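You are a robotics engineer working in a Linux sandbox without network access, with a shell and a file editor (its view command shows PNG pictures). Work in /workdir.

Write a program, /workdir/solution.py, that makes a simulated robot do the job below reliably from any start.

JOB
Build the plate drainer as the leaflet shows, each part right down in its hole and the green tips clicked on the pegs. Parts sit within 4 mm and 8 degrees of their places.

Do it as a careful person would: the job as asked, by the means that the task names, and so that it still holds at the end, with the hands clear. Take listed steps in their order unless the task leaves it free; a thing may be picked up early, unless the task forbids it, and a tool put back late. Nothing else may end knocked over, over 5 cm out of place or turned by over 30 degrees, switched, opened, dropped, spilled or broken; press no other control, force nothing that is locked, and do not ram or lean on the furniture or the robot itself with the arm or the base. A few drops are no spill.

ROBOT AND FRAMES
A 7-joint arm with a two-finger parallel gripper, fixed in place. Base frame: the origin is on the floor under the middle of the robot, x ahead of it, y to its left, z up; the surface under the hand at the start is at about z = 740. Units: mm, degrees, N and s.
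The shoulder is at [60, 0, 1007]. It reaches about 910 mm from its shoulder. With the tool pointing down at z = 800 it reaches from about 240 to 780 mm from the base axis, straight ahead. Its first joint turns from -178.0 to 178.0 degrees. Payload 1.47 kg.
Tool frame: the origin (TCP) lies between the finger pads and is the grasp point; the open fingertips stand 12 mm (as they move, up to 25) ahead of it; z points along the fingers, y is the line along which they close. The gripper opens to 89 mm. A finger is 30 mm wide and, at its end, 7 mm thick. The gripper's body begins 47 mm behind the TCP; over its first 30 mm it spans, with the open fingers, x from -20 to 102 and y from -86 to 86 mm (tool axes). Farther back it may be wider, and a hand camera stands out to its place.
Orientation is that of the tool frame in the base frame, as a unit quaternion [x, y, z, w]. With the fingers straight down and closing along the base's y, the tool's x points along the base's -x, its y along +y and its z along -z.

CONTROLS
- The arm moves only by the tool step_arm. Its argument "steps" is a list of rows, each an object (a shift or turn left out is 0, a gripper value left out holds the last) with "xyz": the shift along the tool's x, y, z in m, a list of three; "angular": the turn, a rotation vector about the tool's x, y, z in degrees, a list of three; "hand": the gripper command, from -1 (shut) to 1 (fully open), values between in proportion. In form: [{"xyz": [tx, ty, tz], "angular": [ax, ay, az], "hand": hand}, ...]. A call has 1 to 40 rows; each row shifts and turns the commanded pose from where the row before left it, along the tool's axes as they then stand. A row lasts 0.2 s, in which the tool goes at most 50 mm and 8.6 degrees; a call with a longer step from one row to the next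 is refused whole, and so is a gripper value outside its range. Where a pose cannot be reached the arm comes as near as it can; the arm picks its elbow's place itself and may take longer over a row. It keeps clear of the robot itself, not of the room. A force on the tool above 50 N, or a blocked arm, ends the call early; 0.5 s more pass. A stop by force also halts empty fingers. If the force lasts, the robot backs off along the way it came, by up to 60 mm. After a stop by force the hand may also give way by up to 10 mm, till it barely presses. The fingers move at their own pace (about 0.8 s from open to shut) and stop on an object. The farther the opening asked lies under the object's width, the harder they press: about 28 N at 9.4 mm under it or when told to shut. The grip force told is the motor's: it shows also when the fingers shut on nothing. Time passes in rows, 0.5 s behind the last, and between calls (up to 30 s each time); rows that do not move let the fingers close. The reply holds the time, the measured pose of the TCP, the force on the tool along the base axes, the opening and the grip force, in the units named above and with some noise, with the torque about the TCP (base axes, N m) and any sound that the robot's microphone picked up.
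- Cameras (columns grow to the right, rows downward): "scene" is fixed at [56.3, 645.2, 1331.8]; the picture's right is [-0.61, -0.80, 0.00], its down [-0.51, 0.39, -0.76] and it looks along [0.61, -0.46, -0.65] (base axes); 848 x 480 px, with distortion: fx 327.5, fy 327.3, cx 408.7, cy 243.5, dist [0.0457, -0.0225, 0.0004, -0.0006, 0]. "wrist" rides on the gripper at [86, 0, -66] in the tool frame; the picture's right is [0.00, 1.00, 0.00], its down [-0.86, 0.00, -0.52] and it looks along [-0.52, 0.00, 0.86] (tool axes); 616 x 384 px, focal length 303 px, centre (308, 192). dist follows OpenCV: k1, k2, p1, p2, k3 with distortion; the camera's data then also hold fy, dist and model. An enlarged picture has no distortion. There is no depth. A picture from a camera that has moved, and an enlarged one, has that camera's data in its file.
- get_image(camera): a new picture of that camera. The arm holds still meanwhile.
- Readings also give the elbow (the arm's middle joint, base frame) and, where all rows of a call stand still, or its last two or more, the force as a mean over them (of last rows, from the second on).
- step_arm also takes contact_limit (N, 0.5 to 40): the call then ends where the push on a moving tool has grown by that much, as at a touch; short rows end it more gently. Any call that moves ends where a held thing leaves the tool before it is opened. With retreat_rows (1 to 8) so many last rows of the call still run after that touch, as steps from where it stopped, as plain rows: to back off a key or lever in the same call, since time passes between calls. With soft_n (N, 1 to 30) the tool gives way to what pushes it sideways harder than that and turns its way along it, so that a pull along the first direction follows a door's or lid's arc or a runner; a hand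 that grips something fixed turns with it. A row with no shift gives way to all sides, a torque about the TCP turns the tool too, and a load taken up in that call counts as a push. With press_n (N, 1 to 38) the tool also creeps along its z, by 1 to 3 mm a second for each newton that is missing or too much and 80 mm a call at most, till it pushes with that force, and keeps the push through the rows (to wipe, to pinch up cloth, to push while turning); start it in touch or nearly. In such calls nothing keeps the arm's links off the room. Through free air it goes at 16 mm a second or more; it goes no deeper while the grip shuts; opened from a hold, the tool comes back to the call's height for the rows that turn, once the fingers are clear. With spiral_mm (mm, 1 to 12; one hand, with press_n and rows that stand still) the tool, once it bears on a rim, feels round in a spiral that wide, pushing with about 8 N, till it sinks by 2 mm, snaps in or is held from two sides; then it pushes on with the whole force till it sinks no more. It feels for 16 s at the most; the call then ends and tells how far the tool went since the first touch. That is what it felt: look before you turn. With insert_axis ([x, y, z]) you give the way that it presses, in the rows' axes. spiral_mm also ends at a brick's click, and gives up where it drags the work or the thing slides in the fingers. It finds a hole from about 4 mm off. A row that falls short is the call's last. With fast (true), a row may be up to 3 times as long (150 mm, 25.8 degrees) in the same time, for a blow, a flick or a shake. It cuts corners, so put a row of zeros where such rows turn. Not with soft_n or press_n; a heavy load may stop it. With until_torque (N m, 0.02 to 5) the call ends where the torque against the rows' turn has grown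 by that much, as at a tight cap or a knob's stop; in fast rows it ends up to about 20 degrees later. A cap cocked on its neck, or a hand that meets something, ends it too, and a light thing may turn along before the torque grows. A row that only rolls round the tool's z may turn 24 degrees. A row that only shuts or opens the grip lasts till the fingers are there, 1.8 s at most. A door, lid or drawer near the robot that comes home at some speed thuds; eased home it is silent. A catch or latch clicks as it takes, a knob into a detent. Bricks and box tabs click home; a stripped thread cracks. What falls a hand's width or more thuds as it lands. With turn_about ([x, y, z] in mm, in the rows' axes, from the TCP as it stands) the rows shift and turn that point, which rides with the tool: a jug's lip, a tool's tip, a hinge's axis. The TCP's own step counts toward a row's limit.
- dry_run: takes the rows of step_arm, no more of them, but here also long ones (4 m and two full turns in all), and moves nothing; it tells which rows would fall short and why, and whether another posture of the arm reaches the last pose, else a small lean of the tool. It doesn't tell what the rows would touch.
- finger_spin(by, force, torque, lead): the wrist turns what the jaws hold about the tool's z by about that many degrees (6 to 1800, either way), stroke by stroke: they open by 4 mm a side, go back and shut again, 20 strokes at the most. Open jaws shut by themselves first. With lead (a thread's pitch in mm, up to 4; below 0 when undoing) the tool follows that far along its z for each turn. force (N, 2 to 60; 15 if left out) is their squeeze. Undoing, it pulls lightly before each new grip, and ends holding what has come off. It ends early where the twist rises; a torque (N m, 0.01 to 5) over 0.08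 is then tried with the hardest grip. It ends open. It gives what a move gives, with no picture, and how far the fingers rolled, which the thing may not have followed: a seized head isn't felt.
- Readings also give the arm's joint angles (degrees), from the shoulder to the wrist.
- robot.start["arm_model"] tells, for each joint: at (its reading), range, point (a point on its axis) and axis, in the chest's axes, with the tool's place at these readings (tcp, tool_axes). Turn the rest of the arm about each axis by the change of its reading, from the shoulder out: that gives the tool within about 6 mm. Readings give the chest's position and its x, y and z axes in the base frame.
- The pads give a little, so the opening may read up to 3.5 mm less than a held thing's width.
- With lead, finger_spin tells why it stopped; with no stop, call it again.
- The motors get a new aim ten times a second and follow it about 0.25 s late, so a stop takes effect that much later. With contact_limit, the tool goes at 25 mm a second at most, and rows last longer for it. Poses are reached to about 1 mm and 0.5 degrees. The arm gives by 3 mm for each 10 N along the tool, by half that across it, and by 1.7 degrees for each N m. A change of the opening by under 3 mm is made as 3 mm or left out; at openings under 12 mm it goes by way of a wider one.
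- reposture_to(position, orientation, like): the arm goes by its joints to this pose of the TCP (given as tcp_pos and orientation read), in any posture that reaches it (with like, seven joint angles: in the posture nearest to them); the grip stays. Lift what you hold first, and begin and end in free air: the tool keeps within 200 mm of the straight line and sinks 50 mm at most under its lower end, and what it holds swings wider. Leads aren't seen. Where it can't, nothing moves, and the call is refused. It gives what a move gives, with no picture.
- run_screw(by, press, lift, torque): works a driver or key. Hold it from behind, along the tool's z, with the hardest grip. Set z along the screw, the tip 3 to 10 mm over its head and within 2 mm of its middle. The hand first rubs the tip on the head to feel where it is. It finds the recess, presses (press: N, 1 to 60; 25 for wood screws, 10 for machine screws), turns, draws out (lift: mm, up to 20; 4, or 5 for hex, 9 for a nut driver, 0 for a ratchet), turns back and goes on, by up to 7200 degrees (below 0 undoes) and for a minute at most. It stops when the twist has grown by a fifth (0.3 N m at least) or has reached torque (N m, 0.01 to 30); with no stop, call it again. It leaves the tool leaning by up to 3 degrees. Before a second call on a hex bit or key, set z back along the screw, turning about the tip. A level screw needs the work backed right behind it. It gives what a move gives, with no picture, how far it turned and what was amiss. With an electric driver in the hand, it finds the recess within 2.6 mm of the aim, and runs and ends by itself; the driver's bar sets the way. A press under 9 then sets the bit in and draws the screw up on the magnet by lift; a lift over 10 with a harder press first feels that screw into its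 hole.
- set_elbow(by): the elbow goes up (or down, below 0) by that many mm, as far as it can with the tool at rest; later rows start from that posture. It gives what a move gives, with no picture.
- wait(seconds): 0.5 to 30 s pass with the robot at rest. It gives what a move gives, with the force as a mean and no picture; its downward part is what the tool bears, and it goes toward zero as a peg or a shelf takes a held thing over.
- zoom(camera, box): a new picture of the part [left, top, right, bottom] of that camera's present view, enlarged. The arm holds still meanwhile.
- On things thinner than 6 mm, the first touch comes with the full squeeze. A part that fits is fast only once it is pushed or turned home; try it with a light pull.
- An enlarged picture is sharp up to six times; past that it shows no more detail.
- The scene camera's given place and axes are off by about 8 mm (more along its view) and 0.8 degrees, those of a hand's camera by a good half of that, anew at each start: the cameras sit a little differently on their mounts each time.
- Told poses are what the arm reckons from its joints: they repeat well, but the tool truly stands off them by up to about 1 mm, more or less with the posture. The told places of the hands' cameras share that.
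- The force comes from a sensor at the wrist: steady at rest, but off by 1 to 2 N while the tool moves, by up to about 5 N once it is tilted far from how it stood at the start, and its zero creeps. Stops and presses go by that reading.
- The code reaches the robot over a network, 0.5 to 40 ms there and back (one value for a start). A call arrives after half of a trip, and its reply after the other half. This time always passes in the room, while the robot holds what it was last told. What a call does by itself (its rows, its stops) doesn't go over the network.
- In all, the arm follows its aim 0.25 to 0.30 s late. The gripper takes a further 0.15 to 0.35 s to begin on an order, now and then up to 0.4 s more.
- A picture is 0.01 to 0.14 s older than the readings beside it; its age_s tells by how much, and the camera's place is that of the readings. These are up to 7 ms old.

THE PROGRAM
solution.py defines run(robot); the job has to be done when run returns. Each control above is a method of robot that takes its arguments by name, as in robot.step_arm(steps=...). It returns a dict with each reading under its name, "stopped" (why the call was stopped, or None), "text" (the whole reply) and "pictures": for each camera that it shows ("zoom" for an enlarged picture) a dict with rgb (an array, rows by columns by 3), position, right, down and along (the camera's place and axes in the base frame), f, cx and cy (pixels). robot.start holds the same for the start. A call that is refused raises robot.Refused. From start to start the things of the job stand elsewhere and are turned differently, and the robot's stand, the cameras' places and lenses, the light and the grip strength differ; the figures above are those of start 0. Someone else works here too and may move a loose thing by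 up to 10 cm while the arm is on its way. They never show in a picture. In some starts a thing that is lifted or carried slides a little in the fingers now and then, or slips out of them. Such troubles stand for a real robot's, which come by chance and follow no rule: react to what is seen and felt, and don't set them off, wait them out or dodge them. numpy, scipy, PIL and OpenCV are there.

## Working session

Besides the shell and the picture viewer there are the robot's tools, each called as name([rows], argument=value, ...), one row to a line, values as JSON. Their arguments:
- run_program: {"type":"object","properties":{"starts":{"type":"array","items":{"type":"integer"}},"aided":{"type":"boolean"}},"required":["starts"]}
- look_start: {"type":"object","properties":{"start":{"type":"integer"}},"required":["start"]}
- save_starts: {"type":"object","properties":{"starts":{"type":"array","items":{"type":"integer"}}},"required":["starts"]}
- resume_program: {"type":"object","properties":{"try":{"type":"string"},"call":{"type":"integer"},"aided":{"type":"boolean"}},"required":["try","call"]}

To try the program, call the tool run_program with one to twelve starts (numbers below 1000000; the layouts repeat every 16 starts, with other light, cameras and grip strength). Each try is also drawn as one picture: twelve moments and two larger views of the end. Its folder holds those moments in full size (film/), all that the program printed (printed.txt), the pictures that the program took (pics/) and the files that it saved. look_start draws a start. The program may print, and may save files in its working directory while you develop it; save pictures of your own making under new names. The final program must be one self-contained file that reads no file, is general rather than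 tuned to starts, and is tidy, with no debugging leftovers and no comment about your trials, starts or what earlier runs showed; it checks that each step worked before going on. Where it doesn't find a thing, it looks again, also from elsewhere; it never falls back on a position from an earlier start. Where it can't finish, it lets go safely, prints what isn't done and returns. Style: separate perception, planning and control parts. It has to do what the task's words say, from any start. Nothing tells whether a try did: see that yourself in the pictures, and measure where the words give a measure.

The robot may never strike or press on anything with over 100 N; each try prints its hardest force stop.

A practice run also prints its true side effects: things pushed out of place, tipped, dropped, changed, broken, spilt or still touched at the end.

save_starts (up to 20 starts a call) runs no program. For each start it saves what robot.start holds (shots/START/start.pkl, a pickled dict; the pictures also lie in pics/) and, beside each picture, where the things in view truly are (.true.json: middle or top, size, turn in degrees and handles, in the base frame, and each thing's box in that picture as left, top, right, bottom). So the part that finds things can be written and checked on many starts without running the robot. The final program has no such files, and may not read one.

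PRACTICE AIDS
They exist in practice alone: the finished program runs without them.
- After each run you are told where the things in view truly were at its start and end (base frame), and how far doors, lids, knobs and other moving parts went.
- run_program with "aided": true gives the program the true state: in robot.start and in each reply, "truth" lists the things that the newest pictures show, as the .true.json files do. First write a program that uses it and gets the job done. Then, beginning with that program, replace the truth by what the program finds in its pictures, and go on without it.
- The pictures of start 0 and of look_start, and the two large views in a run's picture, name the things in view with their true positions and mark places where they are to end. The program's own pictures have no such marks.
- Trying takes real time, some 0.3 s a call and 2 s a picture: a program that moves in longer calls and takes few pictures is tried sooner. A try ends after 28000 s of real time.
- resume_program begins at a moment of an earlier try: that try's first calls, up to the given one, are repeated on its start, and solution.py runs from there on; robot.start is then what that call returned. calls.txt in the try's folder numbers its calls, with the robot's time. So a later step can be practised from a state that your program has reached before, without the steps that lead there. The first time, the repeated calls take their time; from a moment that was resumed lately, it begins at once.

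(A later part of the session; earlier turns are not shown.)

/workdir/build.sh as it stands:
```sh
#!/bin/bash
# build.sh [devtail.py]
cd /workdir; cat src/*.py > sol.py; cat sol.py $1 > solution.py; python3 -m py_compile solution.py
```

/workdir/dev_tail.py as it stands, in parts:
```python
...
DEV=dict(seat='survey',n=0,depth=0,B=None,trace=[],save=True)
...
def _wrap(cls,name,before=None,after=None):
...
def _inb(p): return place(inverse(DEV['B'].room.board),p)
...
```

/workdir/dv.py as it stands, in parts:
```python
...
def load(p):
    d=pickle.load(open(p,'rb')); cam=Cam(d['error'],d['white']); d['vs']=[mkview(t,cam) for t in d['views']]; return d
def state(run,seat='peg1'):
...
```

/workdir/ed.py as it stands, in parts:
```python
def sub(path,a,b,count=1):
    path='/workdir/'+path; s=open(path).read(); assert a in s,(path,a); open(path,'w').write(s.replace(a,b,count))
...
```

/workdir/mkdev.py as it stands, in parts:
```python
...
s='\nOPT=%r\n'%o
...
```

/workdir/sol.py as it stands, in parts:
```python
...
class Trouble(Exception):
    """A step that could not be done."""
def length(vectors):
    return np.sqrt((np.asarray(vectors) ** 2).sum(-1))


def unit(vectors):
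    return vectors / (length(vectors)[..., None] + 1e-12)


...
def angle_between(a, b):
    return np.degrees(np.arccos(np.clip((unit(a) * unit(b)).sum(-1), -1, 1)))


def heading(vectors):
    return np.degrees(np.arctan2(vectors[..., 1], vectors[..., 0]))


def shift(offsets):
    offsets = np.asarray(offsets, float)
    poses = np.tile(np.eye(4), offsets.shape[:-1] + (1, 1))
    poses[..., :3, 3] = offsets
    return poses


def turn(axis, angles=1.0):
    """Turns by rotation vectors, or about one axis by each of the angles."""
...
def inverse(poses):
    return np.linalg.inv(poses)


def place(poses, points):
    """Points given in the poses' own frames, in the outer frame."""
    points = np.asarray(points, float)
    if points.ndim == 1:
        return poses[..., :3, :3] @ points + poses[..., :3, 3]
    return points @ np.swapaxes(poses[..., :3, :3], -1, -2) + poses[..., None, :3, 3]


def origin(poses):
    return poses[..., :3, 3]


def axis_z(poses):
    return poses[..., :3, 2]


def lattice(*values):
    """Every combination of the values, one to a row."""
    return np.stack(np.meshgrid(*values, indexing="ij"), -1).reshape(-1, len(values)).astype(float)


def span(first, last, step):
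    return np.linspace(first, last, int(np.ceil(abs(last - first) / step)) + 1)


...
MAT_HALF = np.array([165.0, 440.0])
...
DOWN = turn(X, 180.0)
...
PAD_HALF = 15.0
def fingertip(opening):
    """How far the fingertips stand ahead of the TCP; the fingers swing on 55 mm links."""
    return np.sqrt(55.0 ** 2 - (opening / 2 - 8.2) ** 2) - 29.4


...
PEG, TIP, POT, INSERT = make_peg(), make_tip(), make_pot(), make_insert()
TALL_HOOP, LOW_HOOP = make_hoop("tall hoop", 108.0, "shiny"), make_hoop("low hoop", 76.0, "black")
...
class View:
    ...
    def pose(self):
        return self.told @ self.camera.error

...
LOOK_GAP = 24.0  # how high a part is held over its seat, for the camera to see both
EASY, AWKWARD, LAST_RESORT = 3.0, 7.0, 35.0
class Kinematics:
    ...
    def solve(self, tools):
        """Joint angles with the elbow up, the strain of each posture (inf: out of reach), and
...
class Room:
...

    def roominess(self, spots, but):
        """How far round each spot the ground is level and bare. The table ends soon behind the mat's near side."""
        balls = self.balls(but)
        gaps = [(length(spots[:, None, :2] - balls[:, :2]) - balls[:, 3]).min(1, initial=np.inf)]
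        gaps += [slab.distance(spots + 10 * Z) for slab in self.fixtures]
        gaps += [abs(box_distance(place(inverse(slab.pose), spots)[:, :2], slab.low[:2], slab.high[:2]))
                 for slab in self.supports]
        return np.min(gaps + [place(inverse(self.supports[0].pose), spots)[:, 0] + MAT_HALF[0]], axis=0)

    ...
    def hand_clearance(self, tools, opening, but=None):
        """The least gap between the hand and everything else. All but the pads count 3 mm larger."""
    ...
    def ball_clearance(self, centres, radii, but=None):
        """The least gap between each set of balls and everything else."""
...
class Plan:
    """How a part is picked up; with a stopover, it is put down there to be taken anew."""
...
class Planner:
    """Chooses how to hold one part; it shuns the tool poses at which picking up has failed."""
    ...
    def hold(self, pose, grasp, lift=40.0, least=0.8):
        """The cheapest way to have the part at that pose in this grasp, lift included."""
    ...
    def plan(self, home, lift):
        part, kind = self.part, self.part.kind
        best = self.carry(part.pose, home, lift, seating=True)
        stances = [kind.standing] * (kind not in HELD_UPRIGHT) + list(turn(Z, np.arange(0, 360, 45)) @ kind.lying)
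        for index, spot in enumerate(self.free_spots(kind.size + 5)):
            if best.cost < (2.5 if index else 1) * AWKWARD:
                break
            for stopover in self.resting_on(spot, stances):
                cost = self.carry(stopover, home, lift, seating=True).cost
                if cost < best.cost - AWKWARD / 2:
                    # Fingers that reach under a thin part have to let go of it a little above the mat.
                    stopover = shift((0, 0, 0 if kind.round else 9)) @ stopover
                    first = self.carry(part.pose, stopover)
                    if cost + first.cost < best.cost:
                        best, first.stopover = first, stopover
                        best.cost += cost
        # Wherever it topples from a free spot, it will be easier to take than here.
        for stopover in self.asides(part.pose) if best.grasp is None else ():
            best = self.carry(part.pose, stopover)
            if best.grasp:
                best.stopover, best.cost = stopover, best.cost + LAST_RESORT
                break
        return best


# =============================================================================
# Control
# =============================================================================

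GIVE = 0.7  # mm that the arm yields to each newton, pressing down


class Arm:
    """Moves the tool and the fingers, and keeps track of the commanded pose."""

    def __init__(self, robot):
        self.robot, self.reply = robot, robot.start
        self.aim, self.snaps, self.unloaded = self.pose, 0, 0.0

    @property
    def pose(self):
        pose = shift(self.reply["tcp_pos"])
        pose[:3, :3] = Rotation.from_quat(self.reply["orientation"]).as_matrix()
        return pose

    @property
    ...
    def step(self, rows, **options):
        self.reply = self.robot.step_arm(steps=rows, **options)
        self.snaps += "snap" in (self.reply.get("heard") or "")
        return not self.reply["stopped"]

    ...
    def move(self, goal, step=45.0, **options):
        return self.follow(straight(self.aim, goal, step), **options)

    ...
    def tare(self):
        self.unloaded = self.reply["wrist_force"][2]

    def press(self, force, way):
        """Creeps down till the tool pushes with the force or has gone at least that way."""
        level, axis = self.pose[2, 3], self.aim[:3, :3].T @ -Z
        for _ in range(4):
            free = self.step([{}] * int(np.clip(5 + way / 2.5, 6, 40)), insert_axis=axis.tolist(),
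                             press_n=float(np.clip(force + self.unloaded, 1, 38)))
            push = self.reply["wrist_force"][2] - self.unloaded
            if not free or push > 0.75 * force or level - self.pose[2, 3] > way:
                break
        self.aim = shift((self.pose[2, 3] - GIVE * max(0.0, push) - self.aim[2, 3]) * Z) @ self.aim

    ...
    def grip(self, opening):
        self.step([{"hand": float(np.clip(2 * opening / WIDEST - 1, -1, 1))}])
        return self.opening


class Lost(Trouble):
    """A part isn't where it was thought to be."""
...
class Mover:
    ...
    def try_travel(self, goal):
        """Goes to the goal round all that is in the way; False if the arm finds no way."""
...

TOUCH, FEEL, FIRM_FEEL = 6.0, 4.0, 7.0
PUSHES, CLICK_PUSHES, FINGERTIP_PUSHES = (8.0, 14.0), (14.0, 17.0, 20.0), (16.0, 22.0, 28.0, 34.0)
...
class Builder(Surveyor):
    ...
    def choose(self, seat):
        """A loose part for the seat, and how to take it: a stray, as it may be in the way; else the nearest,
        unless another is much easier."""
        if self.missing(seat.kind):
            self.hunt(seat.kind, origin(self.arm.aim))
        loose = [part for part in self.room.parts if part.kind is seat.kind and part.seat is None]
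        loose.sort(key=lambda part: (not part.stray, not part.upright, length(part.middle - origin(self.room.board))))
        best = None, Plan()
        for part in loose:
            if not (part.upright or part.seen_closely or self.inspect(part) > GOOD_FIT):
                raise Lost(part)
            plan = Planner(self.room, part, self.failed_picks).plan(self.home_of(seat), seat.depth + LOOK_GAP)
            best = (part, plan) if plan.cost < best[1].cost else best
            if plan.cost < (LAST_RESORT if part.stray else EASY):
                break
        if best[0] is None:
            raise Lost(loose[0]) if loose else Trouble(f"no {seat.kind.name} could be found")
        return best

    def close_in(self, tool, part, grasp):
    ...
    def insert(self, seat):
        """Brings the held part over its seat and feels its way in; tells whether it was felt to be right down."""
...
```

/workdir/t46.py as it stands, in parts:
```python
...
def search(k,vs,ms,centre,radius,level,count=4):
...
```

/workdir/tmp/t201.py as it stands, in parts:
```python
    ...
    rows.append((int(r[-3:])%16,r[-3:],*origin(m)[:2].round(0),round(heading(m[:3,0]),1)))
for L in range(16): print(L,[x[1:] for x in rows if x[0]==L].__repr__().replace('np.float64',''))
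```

```bash
cd /workdir && cat ed.py && cat > tmp/e84.py <<'P'
import sys; sys.path.insert(0,'.')
from ed import *
sub(P,'''                best.stopover, best.cost = stopover, best.cost + LAST_RESORT
                break
        return best
''','''                best.stopover, best.cost = stopover, best.cost + LAST_RESORT
                break
        return best

    def drag(self):
        """A tool pose that has the shut fingertips on the part, just past a high point of it, and the shift
        that draws it farthest toward the arm; or None."""
        room, balls = self.room, self.part.balls()
        inward = unit((room.kinematics.shoulder - self.part.middle) * (1, 1, 0))
        yaws, tilts = lattice((-25, 0, 25), (15, 30, 45, 58)).T
        hands = turn(Z, heading(-inward) + yaws) @ DOWN @ turn(Y, tilts) @ shift((PAD_HALF, 0, -fingertip(0.0)))
        tops = balls[:, :3] + np.outer(balls[:, 3], Z) - 5 * inward
        tools = (shift(tops)[:, None] @ hands).reshape(-1, 4, 4)
        costs = room.costs(shift(np.outer((4, LOOK_GAP), Z)) @ tools[:, None], 0.0)
        costs += np.repeat(tops[:, 2].max() - tops[:, 2], len(hands))
        ways = np.outer((90, 60, 30), inward) @ np.swapaxes(turn(Z, span(-60, 60, 15))[:, :3, :3], 1, 2)
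        best = np.argsort(costs)[:8]
        for way in sorted(ways.reshape(-1, 3), key=lambda way: -way @ inward):
            path = shift(span(0.2, 1, 0.1)[:, None] * way + 4 * Z)
            if room.ball_clearance(place(path, balls[:, :3]), balls[:, 3], self.part).min() > 0:
                for tool in tools[best[np.isfinite(costs[best])]]:
                    if room.hand_clearance(path @ tool, 0.0, self.part).min() > 1:
                        return tool, way
        return None
''')
sub(C,'''    def press(self, force, way):
        """Creeps down till the tool pushes with the force or has gone at least that way."""
        level, axis = self.pose[2, 3], self.aim[:3, :3].T @ -Z
        for _ in range(4):
            free = self.step([{}] * int(np.clip(5 + way / 2.5, 6, 40)), insert_axis=axis.tolist(),
                             press_n=float(np.clip(force + self.unloaded, 1, 38)))
''','''    def bearing_down(self, force):
        """The options for rows in which the tool pushes down with the force."""
        return {"press_n": float(np.clip(force + self.unloaded, 1, 38)),
                "insert_axis": (self.aim[:3, :3].T @ -Z).tolist()}

    def press(self, force, way):
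        """Creeps down till the tool pushes with the force or has gone at least that way."""
        level = self.pose[2, 3]
        for _ in range(4):
            free = self.step([{}] * int(np.clip(5 + way / 2.5, 6, 40)), **self.bearing_down(force))
''')
sub(B,'''        if best[0] is None:
            raise Lost(loose[0]) if loose else Trouble(f"no {seat.kind.name} could be found")
        return best
''','''        if not loose:
            raise Trouble(f"no {seat.kind.name} could be found")
        if best[0] is None:
            if loose[0].stray and not loose[0].in_holder:
                self.draw_nearer(loose[0])
            raise Lost(loose[0])
        return best

    def draw_nearer(self, part):
        """Draws a part that can't be gripped where it lies toward the arm, under the fingertips."""
        arm, drag = self.arm, Planner(self.room, part).drag()
        if drag is None:
            return
        tool, way = drag
        arm.grip(0.0)
        if self.try_travel(shift(LOOK_GAP * Z) @ tool):
            arm.tare()
            arm.move(shift(5 * Z) @ tool, contact_limit=TOUCH)
            arm.press(FEEL, 12.0)
            arm.move(shift(way) @ arm.aim, 5.0, **arm.bearing_down(FEEL))
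            arm.move(shift(40 * Z) @ arm.aim, 10.0)
            part.pose = shift(way) @ part.pose
''')
P
python3 tmp/e84.py && ./build.sh && cat > tmp/t202.py <<'P'
from dv import *
for run,seat,f,kind in (('040_start147','pot','o078_pot_inspect',POT),('042_start167','hoop7','o049_hoop7_inspect',LOW_HOOP)):
    R,cam,seats,d=state(run,seat)
    p=[q for q in R.parts if q.kind is kind and q.seat is None][0]
    p.pose=pickle.load(open(f'runs/{run}/{f}.pkl','rb'))['items'][0][1]; p0=p.pose
    out=unit((p.middle-R.kinematics.shoulder)*(1,1,0))
    for more in (0,20,40,60,80):
        p.pose=shift(out*more)@p0
        t=time.time(); r=Planner(R,p).drag()
        if r is None: print(run,more,None); continue
        tool,way=r
        print(run,more,'tcp',origin(tool),'lean',angle_between(axis_z(tool),-Z).round(),'tip in part',place(inverse(p.pose)@tool,(-15,0,fingertip(0.))),'way',way,(way@-out).round(),'%.1fs'%(time.time()-t), R.kinematics.solve(tool[None])[0][0].round())
P
python3 -c "import sys; sys.path.insert(0,'.'); exec(open('tmp/t202.py').read())"; cat >> dev_tail.py <<'P'
_wrap(Planner,'drag',None,lambda s,r,st:print('  drag',None if r is None else (_inb(place(r[0],(-15,0,25))).round(),angle_between(axis_z(r[0]),-Z).round(),(r[1]@s.room.board[:3,:3]).round())))
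P
```

```text
def sub(path,a,b,count=1):
    path='/workdir/'+path; s=open(path).read(); assert a in s,(path,a); open(path,'w').write(s.replace(a,b,count))
def between(path,a,b,new):
    path='/workdir/'+path; s=open(path).read(); i=s.index(a); j=s.index(b,i+1) if b else len(s); open(path,'w').write(s[:i]+new+s[j:])
G,K,V,P,C,J,B,D='src/10_geometry.py','src/20_kit.py','src/30_perception.py','src/40_planning.py','src/50_control.py','src/60_job.py','src/70_build.py','dev_tail.py'
040_start147 0 tcp [917.47  48.92 828.63] lean 45.0 tip in part [-29.08  -1.14   7.82] way [-89.79  -6.21   0.  ] 90.0 3.4s [ 3. 71.  0. 48.  2. 16. -2.]
040_start147 20 tcp [931.26  49.87 826.32] lean 58.0 tip in part [-29.08  -1.14   7.82] way [-89.79  -6.21   0.  ] 90.0 3.2s [ 3. 77.  1. 48.  5. -2. -7.]
040_start147 40 None
040_start147 60 None
040_start147 80 None
042_start167 0 tcp [ 39.33 843.05 775.25] lean 45.0 tip in part [-23.73  -3.    67.93] way [-60.64 -66.51   0.  ] 64.0 0.6s [92. 73.  0. 54.  5.  8. -6.]
042_start167 20 tcp [ 38.41 863.03 775.25] lean 45.0 tip in part [-23.73  -3.    67.93] way [-41.36 -79.93   0.  ] 78.0 0.7s [91. 83.  0. 35.  3. 17. -4.]
042_start167 40 None
042_start167 60 None
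042_start167 80 None
```

```bash
cd /workdir && python3 mkdev.py resume=040_start147:pot:near
```

```text
call 390
```

resume_program(try="040_start147", call=428)

```text
start 147: the program ran to its end; ended at 1086 s after 181 calls; force stops 0; side effects: none; picture: runs/043_start147/film.png
truly, at the start (base frame, mm): tall plate hoop middle [128.0, 635.0, 804.0], turned -45.0 degrees; tall plate hoop middle [175.0, 589.0, 804.0], turned -45.0 degrees; tall plate hoop middle [198.0, 565.0, 804.0], turned -45.0 degrees; tall plate hoop middle [245.0, 519.0, 804.0], turned -45.0 degrees; low saucer hoop middle [154.0, 610.0, 788.0], turned -45.0 degrees; low saucer hoop middle [224.0, 540.0, 788.0], turned -45.0 degrees; low saucer hoop middle [271.0, 493.0, 788.0], turned -45.0 degrees; glass peg middle [548.0, 152.0, 807.0], turned -45.0 degrees; glass peg middle [588.0, 112.0, 807.0], turned -45.0 degrees; glass peg middle [627.0, 73.0, 807.0], turned -45.0 degrees; glass peg middle [667.0, 33.0, 807.0], turned -45.0 degrees; cutlery pot middle [854.0, 239.0, 768.0], turned 127.0 degrees; pot drain insert middle [662.0, 194.0, 809.0], turned 133.0 degrees; peg tip middle [552.0, 100.0, 761.0], turned 32.0 degrees; peg tip middle [501.0, 23.0, 761.0], turned 26.0 degrees; peg tip middle [519.0, -39.0, 749.0], turned -41.0 degrees
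truly, at the end (base frame, mm): tall plate hoop middle [361.0, 361.0, 812.0], turned -45.0 degrees; tall plate hoop middle [340.0, 382.0, 812.0], turned -45.0 degrees; tall plate hoop middle [319.0, 403.0, 812.0], turned -45.0 degrees; tall plate hoop middle [298.0, 425.0, 812.0], turned -45.0 degrees; low saucer hoop middle [425.0, 298.0, 796.0], turned -45.0 degrees; low saucer hoop middle [404.0, 319.0, 796.0], turned -45.0 degrees; low saucer hoop middle [382.0, 340.0, 796.0], turned 135.0 degrees; glass peg middle [391.0, 483.0, 815.0], turned 57.0 degrees; glass peg middle [448.0, 426.0, 815.0], turned -131.0 degrees; glass peg middle [504.0, 370.0, 815.0], turned -133.0 degrees; glass peg middle [561.0, 313.0, 815.0], turned -86.0 degrees; cutlery pot middle [480.0, 240.0, 805.0], turned -22.0 degrees; pot drain insert middle [480.0, 241.0, 821.0], turned -45.0 degrees; peg tip middle [391.0, 483.0, 872.0], turned 63.0 degrees; peg tip middle [448.0, 426.0, 872.0], turned -17.0 degrees; peg tip middle [561.0, 313.0, 872.0], turned 150.0 degrees
The plate drainer is built.  insert {'relocate': 4, 'SHORT': 2, 'press 4 ': 2, 'check q': 5}
cpu 122 calls 181
```

```bash
cd /workdir && sed 's/np.float64//g; s/  */ /g' runs/043_start147/log.txt | grep -v '^ ! ' | cut -c1-190 | head -50
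```

```text
 relocate pot [61. 16. -8.]
 hunt pot [14. 23. -7.]
 strays 3 [(0.33, -36, -99, 10, 89, 'X'), (0.29, -30, -14, 30, 89, 'X'), (0.29, -39, 39, 28, 90, 'X')]
 strays 3 [(0.39, -38, -85, 30, 88, 'X'), (0.34, -36, -140, 11, 89, 'X'), (0.34, -43, -86, 9, 92, 'X')]
 strays 3 [(0.42, -35, 159, 30, 89, 'X'), (0.42, 69, 122, 29, 90, 'X'), (0.32, -4, 250, 17, 88, 'X')]
 reposture [-98.9, 22.2, 121.3] -> [9.0, -9.2, 0.8]
 strays 3 [(0.42, 73, -124, 28, 91, 'X'), (0.41, -49, -143, 11, 95, 'X'), (0.35, 20, -125, 29, 88, 'X')]
 strays 3 [(0.39, 230, 173, -7, 89, 'X'), (0.35, 244, 159, -7, 89, ''), (0.24, 240, 195, 11, 0, 'X')]
 strays 3 [(0.87, 176, -581, -6, 91, ''), (0.35, 252, -169, -8, 90, '')]
 inspect 0.90 [ 176. -580. -6.] [ 0.89 -0.46 -0.01] 
 -> pot [ 176. -580. -6.] 91 missing 0 
== pot t 756.1 # 47
 no plan
 drag (array([ 140., -564., 23.]), (45.0), array([-68., 59., 0.]))
 SHORT [ 3. -1. -2.] [ 0. -0. 0.] [1.8, 68.6, 2.9, 48.9, -3.2, 17.6, 0.5]
 reposture [-1.2, -9.6, 4.1] -> [-1.2, -9.4, 4.2]
 relocate pot [ 108. -521. -6.]
 SHORT [-2. -3. 4.] [-0. -0. -0.] [39.6, 19.6, 5.2, 73.5, -2.2, 87.1, 4.5]
 reposture [37.5, -9.5, 5.2] -> [37.6, -9.4, 5.3]
 hunt pot [ 65. -500. -6.]
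 strays 3 [(0.9, 174, -579, -6, 91, '')]
 inspect 0.92 [ 174. -578. -6.] [ 0.91 -0.43 -0. ] 
 -> pot [ 174. -578. -6.] 90 missing 0 
 no plan
 drag (array([ 137., -563., 23.]), (45.0), array([-68., 59., 0.]))
 relocate pot [ 106. -519. -6.]
 hunt pot [ 63. -499. -6.]
 strays 3 [(0.89, 172, -571, -6, 91, '')]
 inspect 0.96 [ 172. -571. -6.] [ 0.93 -0.38 -0.01] 
 -> pot [ 172. -571. -6.] 91 missing 0 
 no plan
 drag (array([ 135., -557., 24.]), (45.0), array([-68., 59., 0.]))
 relocate pot [ 104. -512. -6.]
 hunt pot [ 60. -495. -5.]
 strays 3 [(0.9, 166, -558, -6, 91, '')]
 inspect 0.89 [ 166. -558. -7.] [ 0.95 -0.31 -0. ] 
 -> pot [ 166. -558. -7.] 90 missing 0 
 plan 11.2 lean 46 twist 28 grasp 37 stop [-128. -312. 3.] cpu 4.2
 reposture [107.5, 25.9, -118.3] -> [5.9, -9.3, -0.7]
 confirm q 0.90 moved [-0.57 -0.01 -0.34] tilt 90.1
 inhand q 0.98 foot [0.89 0.58 0.44] rot [-0.21 -0.05 0.21] w 58.0
 inspect 0.94 [-126. -315. 3.] [-0.7 -0.71 0. ] 
 plan 1.7 lean 61 twist 81 grasp 3 stop None cpu 0.3
 reposture [85.9, -25.9, -62.0] -> [8.3, -9.4, -0.3]
 confirm q 0.91 moved [-0.29 0.1 -0.09] tilt 89.8
 inhand q 0.88 foot [-2.09 0.73 0.44] rot [-0.36 -1.12 0.21] w 57.7
 inhand q 0.80 foot [ 0.53 -0.53 0.09] rot [ 0.27 0.1 -0.15] w 57.7
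 mouth q 0.42 [ 0.39 -0.02 -0.1 ] tilt 0.0
 press 4 #152 from [[-0.3, 0.4, 2.6]] to [[0.1, 0.2, -7.8]] F [0.1, -0.9, -1.4] dt 2.2
 press 8 #153 from [[0.1, 0.2, -7.8]] to [[1.7, -0.7, -17.7]] F [0.2, -1.4, 6.5] dt 2.5
```

```bash
cd /workdir && python3 - <<'P'
import pickle,numpy as np
t=pickle.load(open('runs/043_start147/trace.pkl','rb'))
for i,(n,seat,k,r) in enumerate(t):
    if 'press_n' in k and any('xyz' in s for s in k['steps']):
        for n,seat,k,r in t[i-3:i+2]: print(n,r['t'],len(k.get('steps',[])),k.get('press_n'),r['tcp_pos'],r['wrist_force'],r['joint angles'][3],r['stopped'])
        print()
P
```

```text
52 786.4 11 None [918.0, 48.0, 853.1] [1.1, 1.2, 0.7] 48.9 None
53 787.7 1 None [917.8, 48.2, 833.0] [0.5, 1.0, 0.3] 48.1 None
54 790.0 9 4.7 [918.3, 48.0, 825.4] [-0.6, 0.4, 5.0] 47.6 None
55 794.1 18 4.7 [829.0, 42.2, 790.3] [0.1, 1.2, 0.3] 87.1 None
56 795.7 5 None [828.5, 42.5, 830.1] [0.5, 0.9, 0.4] 89.1 None

75 856.7 3 None [915.5, 47.1, 852.6] [0.4, 1.2, 0.4] 51.0 None
76 858.8 1 None [915.7, 47.3, 834.2] [0.5, 1.1, 0.3] 50.1 None
77 861.1 9 4.4 [916.2, 47.2, 825.5] [0.9, 1.3, 3.9] 49.6 None
78 865.2 18 4.4 [825.9, 40.6, 790.2] [0.4, 1.2, 0.4] 88.1 None
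79 866.8 5 None [826.0, 40.7, 830.7] [0.3, 1.1, 0.3] 89.8 None

95 926.3 3 None [909.4, 48.9, 852.1] [0.2, 0.8, -0.2] 53.0 None
96 927.6 1 None [909.9, 50.0, 834.7] [0.3, 1.3, 0.5] 51.9 None
97 929.9 9 3.8 [910.5, 50.5, 825.5] [-1.0, 1.3, 4.4] 51.0 None
98 934.2 18 3.8 [821.2, 43.6, 794.7] [0.3, 1.1, 0.4] 86.2 None
99 936.5 5 None [821.2, 42.9, 833.8] [0.2, 1.0, 0.4] 88.2 None
```

```bash
cd /workdir && cat > tmp/e85.py <<'P'
import sys; sys.path.insert(0,'.')
from ed import *
sub(P,'''        costs += np.repeat(tops[:, 2].max() - tops[:, 2], len(hands))
''','''        costs += np.repeat(length((tops - self.part.middle)[:, :2]) / 8 - tops[:, 2], len(hands))
''')
sub(B,'''arm.bearing_down(FEEL))''','''arm.bearing_down(DRAG))''')
sub(J,'''TOUCH, FEEL, FIRM_FEEL = 6.0, 4.0, 7.0''','''TOUCH, FEEL, FIRM_FEEL, DRAG = 6.0, 4.0, 7.0, 10.0''')
sub(B,'''            arm.press(FEEL, 12.0)
            arm.move(shift(way)''','''            arm.press(DRAG, 16.0)
            arm.move(shift(way)''')
P
python3 tmp/e85.py && ./build.sh && python3 -c "import sys; sys.path.insert(0,'.'); exec(open('tmp/t202.py').read())"; python3 mkdev.py resume=040_start147:pot:near upto=pot; cat > lgr.sh <<'P'
#!/bin/bash
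sed 's/np.float64//g; s/  */ /g; s/array//g' runs/$1/log.txt | grep -v '^ ! \| reposture\| hunt\| relocate\| strays\|check q\| press\| inhand\| mouth' | cut -c1-${W:-150} | head -${N:-40}
P
chmod +x lgr.sh
```

```text
040_start147 0 tcp [942.08  61.65 825.66] lean 58.0 tip in part [-28.86   2.15  41.12] way [-89.79  -6.21   0.  ] 90.0 3.1s [ 4. 83. -0. 35. -0.  3.  0.]
040_start147 20 tcp [940.73  56.31 825.97] lean 58.0 tip in part [-28.86   2.15  18.79] way [-89.79  -6.21   0.  ] 90.0 3.1s [ 4. 82.  0. 38.  2.  2. -3.]
040_start147 40 None
040_start147 60 None
040_start147 80 None
042_start167 0 tcp [ 17.15 845.72 775.25] lean 45.0 tip in part [-1.38 -3.   68.07] way [-60.64 -66.51   0.  ] 64.0 0.7s [93. 74. -0. 52. -1.  9.  1.]
042_start167 20 tcp [ 29.53 864.01 775.25] lean 45.0 tip in part [-14.79  -3.    68.07] way [-41.36 -79.93   0.  ] 78.0 0.6s [92. 84.  0. 34.  1. 18. -2.]
042_start167 40 None
042_start167 60 None
042_start167 80 None
call 390
```

resume_program(try="040_start147", call=428)

```text
start 147: the program ran to its end; ended at 907 s after 120 calls; force stops 0; side effects: none; picture: runs/044_start147/film.png
truly, at the start (base frame, mm): tall plate hoop middle [128.0, 635.0, 804.0], turned -45.0 degrees; tall plate hoop middle [175.0, 589.0, 804.0], turned -45.0 degrees; tall plate hoop middle [198.0, 565.0, 804.0], turned -45.0 degrees; tall plate hoop middle [245.0, 519.0, 804.0], turned -45.0 degrees; low saucer hoop middle [154.0, 610.0, 788.0], turned -45.0 degrees; low saucer hoop middle [224.0, 540.0, 788.0], turned -45.0 degrees; low saucer hoop middle [271.0, 493.0, 788.0], turned -45.0 degrees; glass peg middle [548.0, 152.0, 807.0], turned -45.0 degrees; glass peg middle [588.0, 112.0, 807.0], turned -45.0 degrees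; glass peg middle [627.0, 73.0, 807.0], turned -45.0 degrees; glass peg middle [667.0, 33.0, 807.0], turned -45.0 degrees; cutlery pot middle [854.0, 239.0, 768.0], turned 127.0 degrees; pot drain insert middle [662.0, 194.0, 809.0], turned 133.0 degrees; peg tip middle [552.0, 100.0, 761.0], turned 32.0 degrees; peg tip middle [501.0, 23.0, 761.0], turned 26.0 degrees; peg tip middle [519.0, -39.0, 749.0], turned -41.0 degrees
truly, at the end (base frame, mm): tall plate hoop middle [361.0, 361.0, 812.0], turned -45.0 degrees; tall plate hoop middle [340.0, 382.0, 812.0], turned -45.0 degrees; tall plate hoop middle [319.0, 403.0, 812.0], turned -45.0 degrees; tall plate hoop middle [298.0, 425.0, 812.0], turned -45.0 degrees; low saucer hoop middle [425.0, 298.0, 796.0], turned -45.0 degrees; low saucer hoop middle [404.0, 319.0, 796.0], turned -45.0 degrees; low saucer hoop middle [382.0, 340.0, 796.0], turned 135.0 degrees; glass peg middle [391.0, 483.0, 815.0], turned 57.0 degrees; glass peg middle [448.0, 426.0, 815.0], turned -131.0 degrees; glass peg middle [504.0, 370.0, 815.0], turned -133.0 degrees; glass peg middle [561.0, 313.0, 815.0], turned -86.0 degrees; cutlery pot middle [480.0, 241.0, 805.0], turned 64.0 degrees; pot drain insert middle [662.0, 194.0, 809.0], turned 133.0 degrees; peg tip middle [391.0, 483.0, 872.0], turned 63.0 degrees; peg tip middle [448.0, 426.0, 872.0], turned -17.0 degrees; peg tip middle [561.0, 313.0, 872.0], turned 150.0 degrees
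The plate drainer is built.  pot {'relocate': 2, 'SHORT': 1, 'press 4 ': 1, 'check q': 2}
cpu 63 calls 120
```

```bash
cd /workdir && ./lgr.sh 044_start147; cat > drags.py <<'P'
import pickle,sys
t=pickle.load(open(f'runs/{sys.argv[1]}/trace.pkl','rb'))
for i,(n,seat,k,r) in enumerate(t):
    if 'press_n' in k and any('xyz' in s for s in k['steps']):
        for n,seat,k,r in t[i-1:i+1]: print(n,r['t'],len(k.get('steps',[])),k.get('press_n'),r['tcp_pos'],r['wrist_force'],r['joint angles'][3],r['stopped'])
P
python3 drags.py 044_start147
```

```text
 inspect 0.27 [ -37. -112. 17.] [-1. 0.1 0.01] 
 inspect 0.42 [241. 168. -6.] [-0.02 -1. 0.01] 
 inspect 0.92 [ 176. -580. -6.] [ 0.89 -0.47 -0.01] 
 -> pot [ 176. -580. -6.] 91 missing 0 
== pot t 749.5 # 53
 no plan
 drag (([ 171., -576., 23.]), (58.0), ([-68., 59., 0.]))
 inspect 0.96 [ 109. -630. -6.] [ 0.93 -0.36 -0.01] 
 -> pot [ 109. -630. -6.] 91 missing 0 
 plan 16.3 lean 51 twist 38 grasp 59 stop [-128. -312. 3.] cpu 4.0
 confirm q 0.93 moved [ 0.24 -0.13 -0.21] tilt 90.4
 SHORT [ 142. -347. -21.] [ 68. 43. -82.] [-2.3, 71.6, 0.5, 50.7, -7.8, 6.6, -31.1]
 inspect 0.93 [-126. -314. 3.] [-0.69 -0.72 0. ] 
 plan 1.8 lean 61 twist 82 grasp 3 stop None cpu 0.2
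 confirm q 0.88 moved [ 0.29 0.4 -0.5 ] tilt 89.8
The plate drainer is built.
57 776.9 11 10.0 [944.6, 62.2, 823.1] [-2.5, 1.8, 10.4] 26.4 None
58 781.0 18 10.0 [853.2, 54.9, 779.8] [0.2, 1.1, 0.4] 80.0 None
```

```bash
cd /workdir && cat > tmp/x_drag.py <<'P'
_plan0=Planner.plan
def _plan1(s,*a):
    if s.part.stray and not s.part.in_holder and DEV.get('dragged')!=DEV['seat']:
        DEV['dragged']=DEV['seat']; return Plan()
    return _plan0(s,*a)
Planner.plan=_plan1
P
tail -12 mkdev.py; python3 mkdev.py resume=042_start167:hoop7:near upto=hoop7 extra=tmp/x_drag.py; sed -n 358,362p runs/042_start167/calls.txt
```

```text
    if 'left' not in DEV: return _follow(s,poses,**k)
    n=DEV.pop('left')
    if n>=len(poses): DEV['left']=n-len(poses); return _follow(s,poses,**k)
    step=s.step; B=DEV['B']
    def st(rows,**k):
        rows[max(0,n-2)]['hand']=min(1,2*(B.grasp.width+8)/WIDEST-1); return step(rows,**k)
    s.step=st; _follow(s,poses[:n+1],**k); del s.step
    s.step([{}]*3); print('DROP',DEV['seat'],_inb(origin(s.pose)).round()); s.grip(0.0); return False
Room.way_out=_way2; Room.route=_legs2; Arm.follow=_follow2
'''
if 'extra' in o: s+=open(o['extra']).read()
open('solution.py','a').write(s)
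call 348
358 516.2 s step_arm
359 516.9 s step_arm
360 519.9 s step_arm
361 519.9 s get_image
362 522.8 s step_arm
```

resume_program(try="042_start167", call=359)

```text
start 167: the program ran to its end; ended at 721 s after 95 calls; force stops 0; side effects: none; picture: runs/045_start167/film.png
truly, at the start (base frame, mm): tall plate hoop middle [22.0, 741.0, 804.0], turned -45.0 degrees; tall plate hoop middle [69.0, 695.0, 804.0], turned -45.0 degrees; tall plate hoop middle [92.0, 671.0, 804.0], turned -45.0 degrees; tall plate hoop middle [139.0, 625.0, 804.0], turned -45.0 degrees; low saucer hoop middle [48.0, 716.0, 788.0], turned -45.0 degrees; low saucer hoop middle [118.0, 646.0, 788.0], turned -45.0 degrees; low saucer hoop middle [165.0, 599.0, 788.0], turned -45.0 degrees; glass peg middle [442.0, 258.0, 807.0], turned -45.0 degrees; glass peg middle [482.0, 218.0, 807.0], turned -45.0 degrees; glass peg middle [521.0, 179.0, 807.0], turned -45.0 degrees; glass peg middle [561.0, 139.0, 807.0], turned -45.0 degrees; cutlery pot middle [514.0, 302.0, 797.0], turned -38.0 degrees; pot drain insert middle [625.0, 304.0, 809.0], turned 119.0 degrees; peg tip middle [312.0, 257.0, 761.0], turned 86.0 degrees; peg tip middle [425.0, 210.0, 761.0], turned -124.0 degrees; peg tip middle [507.0, 135.0, 761.0], turned -102.0 degrees
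truly, at the end (base frame, mm): tall plate hoop middle [255.0, 467.0, 812.0], turned -45.0 degrees; tall plate hoop middle [234.0, 489.0, 812.0], turned -45.0 degrees; tall plate hoop middle [212.0, 509.0, 812.0], turned -45.0 degrees; tall plate hoop middle [192.0, 531.0, 812.0], turned -45.0 degrees; low saucer hoop middle [319.0, 404.0, 796.0], turned 135.0 degrees; low saucer hoop middle [297.0, 424.0, 796.0], turned -45.0 degrees; low saucer hoop middle [276.0, 445.0, 796.0], turned 135.0 degrees; glass peg middle [285.0, 589.0, 815.0], turned 177.0 degrees; glass peg middle [341.0, 533.0, 815.0], turned -120.0 degrees; glass peg middle [398.0, 476.0, 815.0], turned -79.0 degrees; glass peg middle [454.0, 420.0, 815.0], turned -60.0 degrees; cutlery pot middle [514.0, 302.0, 797.0], turned -38.0 degrees; pot drain insert middle [625.0, 304.0, 809.0], turned 119.0 degrees; peg tip middle [285.0, 589.0, 872.0], turned 13.0 degrees; peg tip middle [341.0, 533.0, 872.0], turned 112.0 degrees; peg tip middle [398.0, 476.0, 871.0], turned -131.0 degrees
The plate drainer is built.  hoop 7 {'relocate': 2, 'press 4 ': 1, 'check q': 2}
cpu 44 calls 95
```

```bash
cd /workdir && ./lgr.sh 045_start167; python3 drags.py 045_start167
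```

```text
 inspect 1.09 [ 87. 515. -33.] [-0.79 -0.61 0. ] 
 -> low hoop [ 87. 515. -33.] 90 missing 0 
== hoop 7 t 558.0 # 19
 drag (([ 64., 495., -30.]), (45.0), ([-90., -4., 0.]))
 inspect 1.16 [ 8. 497. -33.] [-0.65 -0.76 0. ] 
 -> low hoop [ 8. 497. -33.] 90 missing 0 
 plan 14.3 lean 30 twist -4 grasp 62 stop [-128. 229. -14.] cpu 9.0
 confirm q 1.12 moved [0.16 0.37 0. ] tilt 90.0
 inspect 1.12 [-128. 229. -23.] [-1. 0.02 0. ] 
 plan 8.3 lean 30 twist 138 grasp 65 stop None cpu 9.5
 confirm q 1.01 moved [-0.92 -2.26 0. ] tilt 90.0
The plate drainer is built.
23 571.6 11 9.2 [17.3, 846.4, 768.0] [0.0, -5.3, 9.1] 48.2 None
24 575.7 18 9.2 [-38.7, 784.4, 767.8] [4.3, 3.9, 10.1] 75.6 None
```

```bash
cd /workdir && cat > tmp/e86.py <<'P'
import sys; sys.path.insert(0,'.')
from ed import *
sub(P,'''    def roominess(self, spots, but):
        """How far round each spot the ground is level and bare. The table ends soon behind the mat's near side."""
''','''    def from_edge(self, points):
        """How far the points are from the mat's near side, soon behind which the table ends."""
        return place(inverse(self.supports[0].pose), points)[..., 0] + MAT_HALF[0]

    def roominess(self, spots, but):
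        """How far round each spot the ground is level and bare."""
''')
sub(P,'''[place(inverse(self.supports[0].pose), spots)[:, 0] + MAT_HALF[0]]''','''[self.from_edge(spots)]''')
sub(P,'''            if room.ball_clearance(place(path, balls[:, :3]), balls[:, 3], self.part).min() > 0:
''','''            centres = place(path, balls[:, :3])
            if room.from_edge(centres).min() > 40 and room.ball_clearance(centres, balls[:, 3], self.part).min() > 0:
''')
P
python3 tmp/e86.py && ./build.sh && python3 - <<'P'
import re,glob,os
for r in sorted(glob.glob('runs/02[5-9]_*')+glob.glob('runs/03*')+glob.glob('runs/04[02]*')):
    f=r+'/log.txt'
    if not os.path.exists(f): continue
    for b in open(f).read().split('\n== ')[1:]:
        n=b.count('no plan')
        if n:
            pre=b[:b.index('no plan')]
            w=re.findall(r'-> (.*?) missing',pre)
            print(r[5:],b.split(' t ')[0],n,re.sub(' +',' ',w[-1]) if w else '-','FAILED' if 'FAILED' in b or 'Stopped' in b else 'ok')
P
```

```text
025_start14 hoop 2 1 tall hoop [ -5. 284. -5.] 90 ok
025_start14 hoop 4 1 tall hoop [114. 43. 3.] 89 FAILED
025_start3 hoop 3 1 tall hoop [ 9. 365. 21.] 90 ok
027_start11 peg 4 7 peg [ 132. -385. -21.] 90 ok
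028_start3 tip 2 1 tip [ -33. -117. -7.] 2 ok
028_start3 tip 3 18 - FAILED
028_start4 tip 3 1 tip [ -35. -124. -7.] 2 ok
028_start4 tip 4 10 - FAILED
028_start7 tip 2 1 tip [ -49. -127. -9.] 90 ok
028_start7 peg 2 1 - ok
028_start7 tip 3 19 - FAILED
040_start147 pot 8 pot [ 176. -581. -6.] 90 FAILED
042_start167 hoop 7 5 low hoop [ 87. 515. -33.] 90 ok
```

```bash
cd /workdir && python3 - <<'P'
import re,glob,os,numpy as np
rows=[]
for r in sorted(glob.glob('runs/0[2-4]*')):
    f=r+'/log.txt'
    if not os.path.exists(f): continue
    for b in open(f).read().split('\n== ')[1:]:
        if not b.startswith('tip'): continue
        m=re.search(r'DROP|held thing left',b)
        if m:
            rest=b[m.start():]
            h=re.search(r'relocate tip \[(.*?)\]',rest); w=re.search(r'-> (\w+) \[(.*?)\] (\d+) missing (\d)',rest)
            if h and w:
                a=np.array(h.group(1).split(),float); p=np.array(w.group(2).split(),float)
                rows.append((r[5:],'inj' if 'DROP' in b else 'NAT',a,p,w.group(3),w.group(4)))
print(len(rows))
for x in rows:
    d=np.hypot(*(x[3][:2]-(-40,-115)))
    if d<28 or x[1]=='NAT' or x[5]!='0': print(x[0],x[1],x[2],'->',x[3],x[4],'miss',x[5],'RECESS' if d<28 else '')
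P
cat > tmp/t203.py <<'P'
from dv import *
R,cam,seats,d=state('042_start160','tip2')
p=[q for q in R.parts if q.kind is TIP and q.seat is None][0]
s=[x for x in seats if x.name=='tip 2'][0]; home=shift(place(s.host.part.pose,(0,0,PEG.height-12.5)))
for name,st in (('up',TIP.standing),('inv',TIP.inverted),('lie radial',TIP.lying),('lie tang',turn(Z,90.)@TIP.lying)):
    out=[]
    for r in (0,5,10,14,17,19.5):
        p.pose=R.board@shift((-40+r,-115,-18.5))@st
        pl=Planner(R,p); out.append((r,sum(np.isfinite(pl.hold(p.pose,g).cost) for g in TIP.grasps)))
    print(name,[(a,int(b)) for a,b in out])
P
python3 -c "import sys; sys.path.insert(0,'.'); exec(open('tmp/t203.py').read())"
```

```text
34
027_start11 inj [ -3. -97.  93.] -> [ 68. 119.  97.] 0 miss 1 
027_start6 inj [-21. -84.  89.] -> [ 66. 121.  97.] 1 miss 1 
027_start6 inj [ -17. -171.   87.] -> [ 66. 121.  97.] 1 miss 2 
028_start3 inj [ -33. -117.   42.] -> [ -33. -117.   -7.] 2 miss 0 RECESS
028_start3 inj [ -62. -111.   36.] -> [ -33. -117.   -7.] 2 miss 1 RECESS
028_start4 inj [ -40. -115.   49.] -> [ -40. -115.   -8.] 0 miss 0 RECESS
028_start4 inj [ -35. -125.   43.] -> [ -35. -124.   -7.] 2 miss 0 RECESS
028_start7 inj [ -51. -108.   54.] -> [ -49. -127.   -9.] 90 miss 0 RECESS
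028_start7 inj [ -42. -104.   37.] -> [ -42. -103.   -7.] 1 miss 0 RECESS
038_start125 NAT [ -78. -493.   98.] -> [ -98. -588.  -25.] 89 miss 0 
040_start145 NAT [-132. -207.   37.] -> [-165. -253.  -15.] 1 miss 0 
042_start171 NAT [ -80. -132.   61.] -> [-114. -186.  -15.] 1 miss 0 
up [(0, 7), (5, 8), (10, 6), (14, 0), (17, 0), (19.5, 0)]
inv [(0, 0), (5, 0), (10, 0), (14, 0), (17, 0), (19.5, 0)]
lie radial [(0, 0), (5, 0), (10, 0), (14, 0), (17, 0), (19.5, 0)]
lie tang [(0, 0), (5, 0), (10, 0), (14, 0), (17, 0), (19.5, 0)]
```

```bash
cd /workdir && ./build.sh && wc -l solution.py && python3 -c "import ast,sys; ast.parse(open('solution.py').read()); print('ok')" && awk 'length>120' solution.py | head && diff tmp/final_041.py solution.py
```

```text
2390 solution.py
ok
1296a1297,1300
>     def from_edge(self, points):
>         """How far the points are from the mat's near side, soon behind which the table ends."""
>         return place(inverse(self.supports[0].pose), points)[..., 0] + MAT_HALF[0]
> 
1298c1302
<         """How far round each spot the ground is level and bare. The table ends soon behind the mat's near side."""
---
>         """How far round each spot the ground is level and bare."""
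1304c1308
<         return np.min(gaps + [place(inverse(self.supports[0].pose), spots)[:, 0] + MAT_HALF[0]], axis=0)
---
>         return np.min(gaps + [self.from_edge(spots)], axis=0)
1532a1537,1558
>     def drag(self):
>         """A tool pose that has the shut fingertips on the part, just past a high point of it, and the shift
>         that draws it farthest toward the arm; or None."""
>         room, balls = self.room, self.part.balls()
>         inward = unit((room.kinematics.shoulder - self.part.middle) * (1, 1, 0))
>         yaws, tilts = lattice((-25, 0, 25), (15, 30, 45, 58)).T
>         hands = turn(Z, heading(-inward) + yaws) @ DOWN @ turn(Y, tilts) @ shift((PAD_HALF, 0, -fingertip(0.0)))
>         tops = balls[:, :3] + np.outer(balls[:, 3], Z) - 5 * inward
>         tools = (shift(tops)[:, None] @ hands).reshape(-1, 4, 4)
>         costs = room.costs(shift(np.outer((4, LOOK_GAP), Z)) @ tools[:, None], 0.0)
>         costs += np.repeat(length((tops - self.part.middle)[:, :2]) / 8 - tops[:, 2], len(hands))
>         ways = np.outer((90, 60, 30), inward) @ np.swapaxes(turn(Z, span(-60, 60, 15))[:, :3, :3], 1, 2)
>         best = np.argsort(costs)[:8]
>         for way in sorted(ways.reshape(-1, 3), key=lambda way: -way @ inward):
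>             path = shift(span(0.2, 1, 0.1)[:, None] * way + 4 * Z)
>             centres = place(path, balls[:, :3])
>             if room.from_edge(centres).min() > 40 and room.ball_clearance(centres, balls[:, 3], self.part).min() > 0:
>                 for tool in tools[best[np.isfinite(costs[best])]]:
>                     if room.hand_clearance(path @ tool, 0.0, self.part).min() > 1:
>                         return tool, way
>         return None
> 
1595a1622,1626
>     def bearing_down(self, force):
>         """The options for rows in which the tool pushes down with the force."""
>         return {"press_n": float(np.clip(force + self.unloaded, 1, 38)),
>                 "insert_axis": (self.aim[:3, :3].T @ -Z).tolist()}
> 
1598c1629
<         level, axis = self.pose[2, 3], self.aim[:3, :3].T @ -Z
---
>         level = self.pose[2, 3]
1600,1601c1631
<             free = self.step([{}] * int(np.clip(5 + way / 2.5, 6, 40)), insert_axis=axis.tolist(),
<                              press_n=float(np.clip(force + self.unloaded, 1, 38)))
---
>             free = self.step([{}] * int(np.clip(5 + way / 2.5, 6, 40)), **self.bearing_down(force))
1718c1748
< TOUCH, FEEL, FIRM_FEEL = 6.0, 4.0, 7.0
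---
> TOUCH, FEEL, FIRM_FEEL, DRAG = 6.0, 4.0, 7.0, 10.0
1972a2003,2004
>         if not loose:
>             raise Trouble(f"no {seat.kind.name} could be found")
1974c2006,2008
<             raise Lost(loose[0]) if loose else Trouble(f"no {seat.kind.name} could be found")
---
>             if loose[0].stray and not loose[0].in_holder:
>                 self.draw_nearer(loose[0])
>             raise Lost(loose[0])
1975a2010,2024
> 
>     def draw_nearer(self, part):
>         """Draws a part that can't be gripped where it lies toward the arm, under the fingertips."""
>         arm, drag = self.arm, Planner(self.room, part).drag()
>         if drag is None:
>             return
>         tool, way = drag
>         arm.grip(0.0)
>         if self.try_travel(shift(LOOK_GAP * Z) @ tool):
>             arm.tare()
>             arm.move(shift(5 * Z) @ tool, contact_limit=TOUCH)
>             arm.press(DRAG, 16.0)
>             arm.move(shift(way) @ arm.aim, 5.0, **arm.bearing_down(DRAG))
>             arm.move(shift(40 * Z) @ arm.aim, 10.0)
>             part.pose = shift(way) @ part.pose
```

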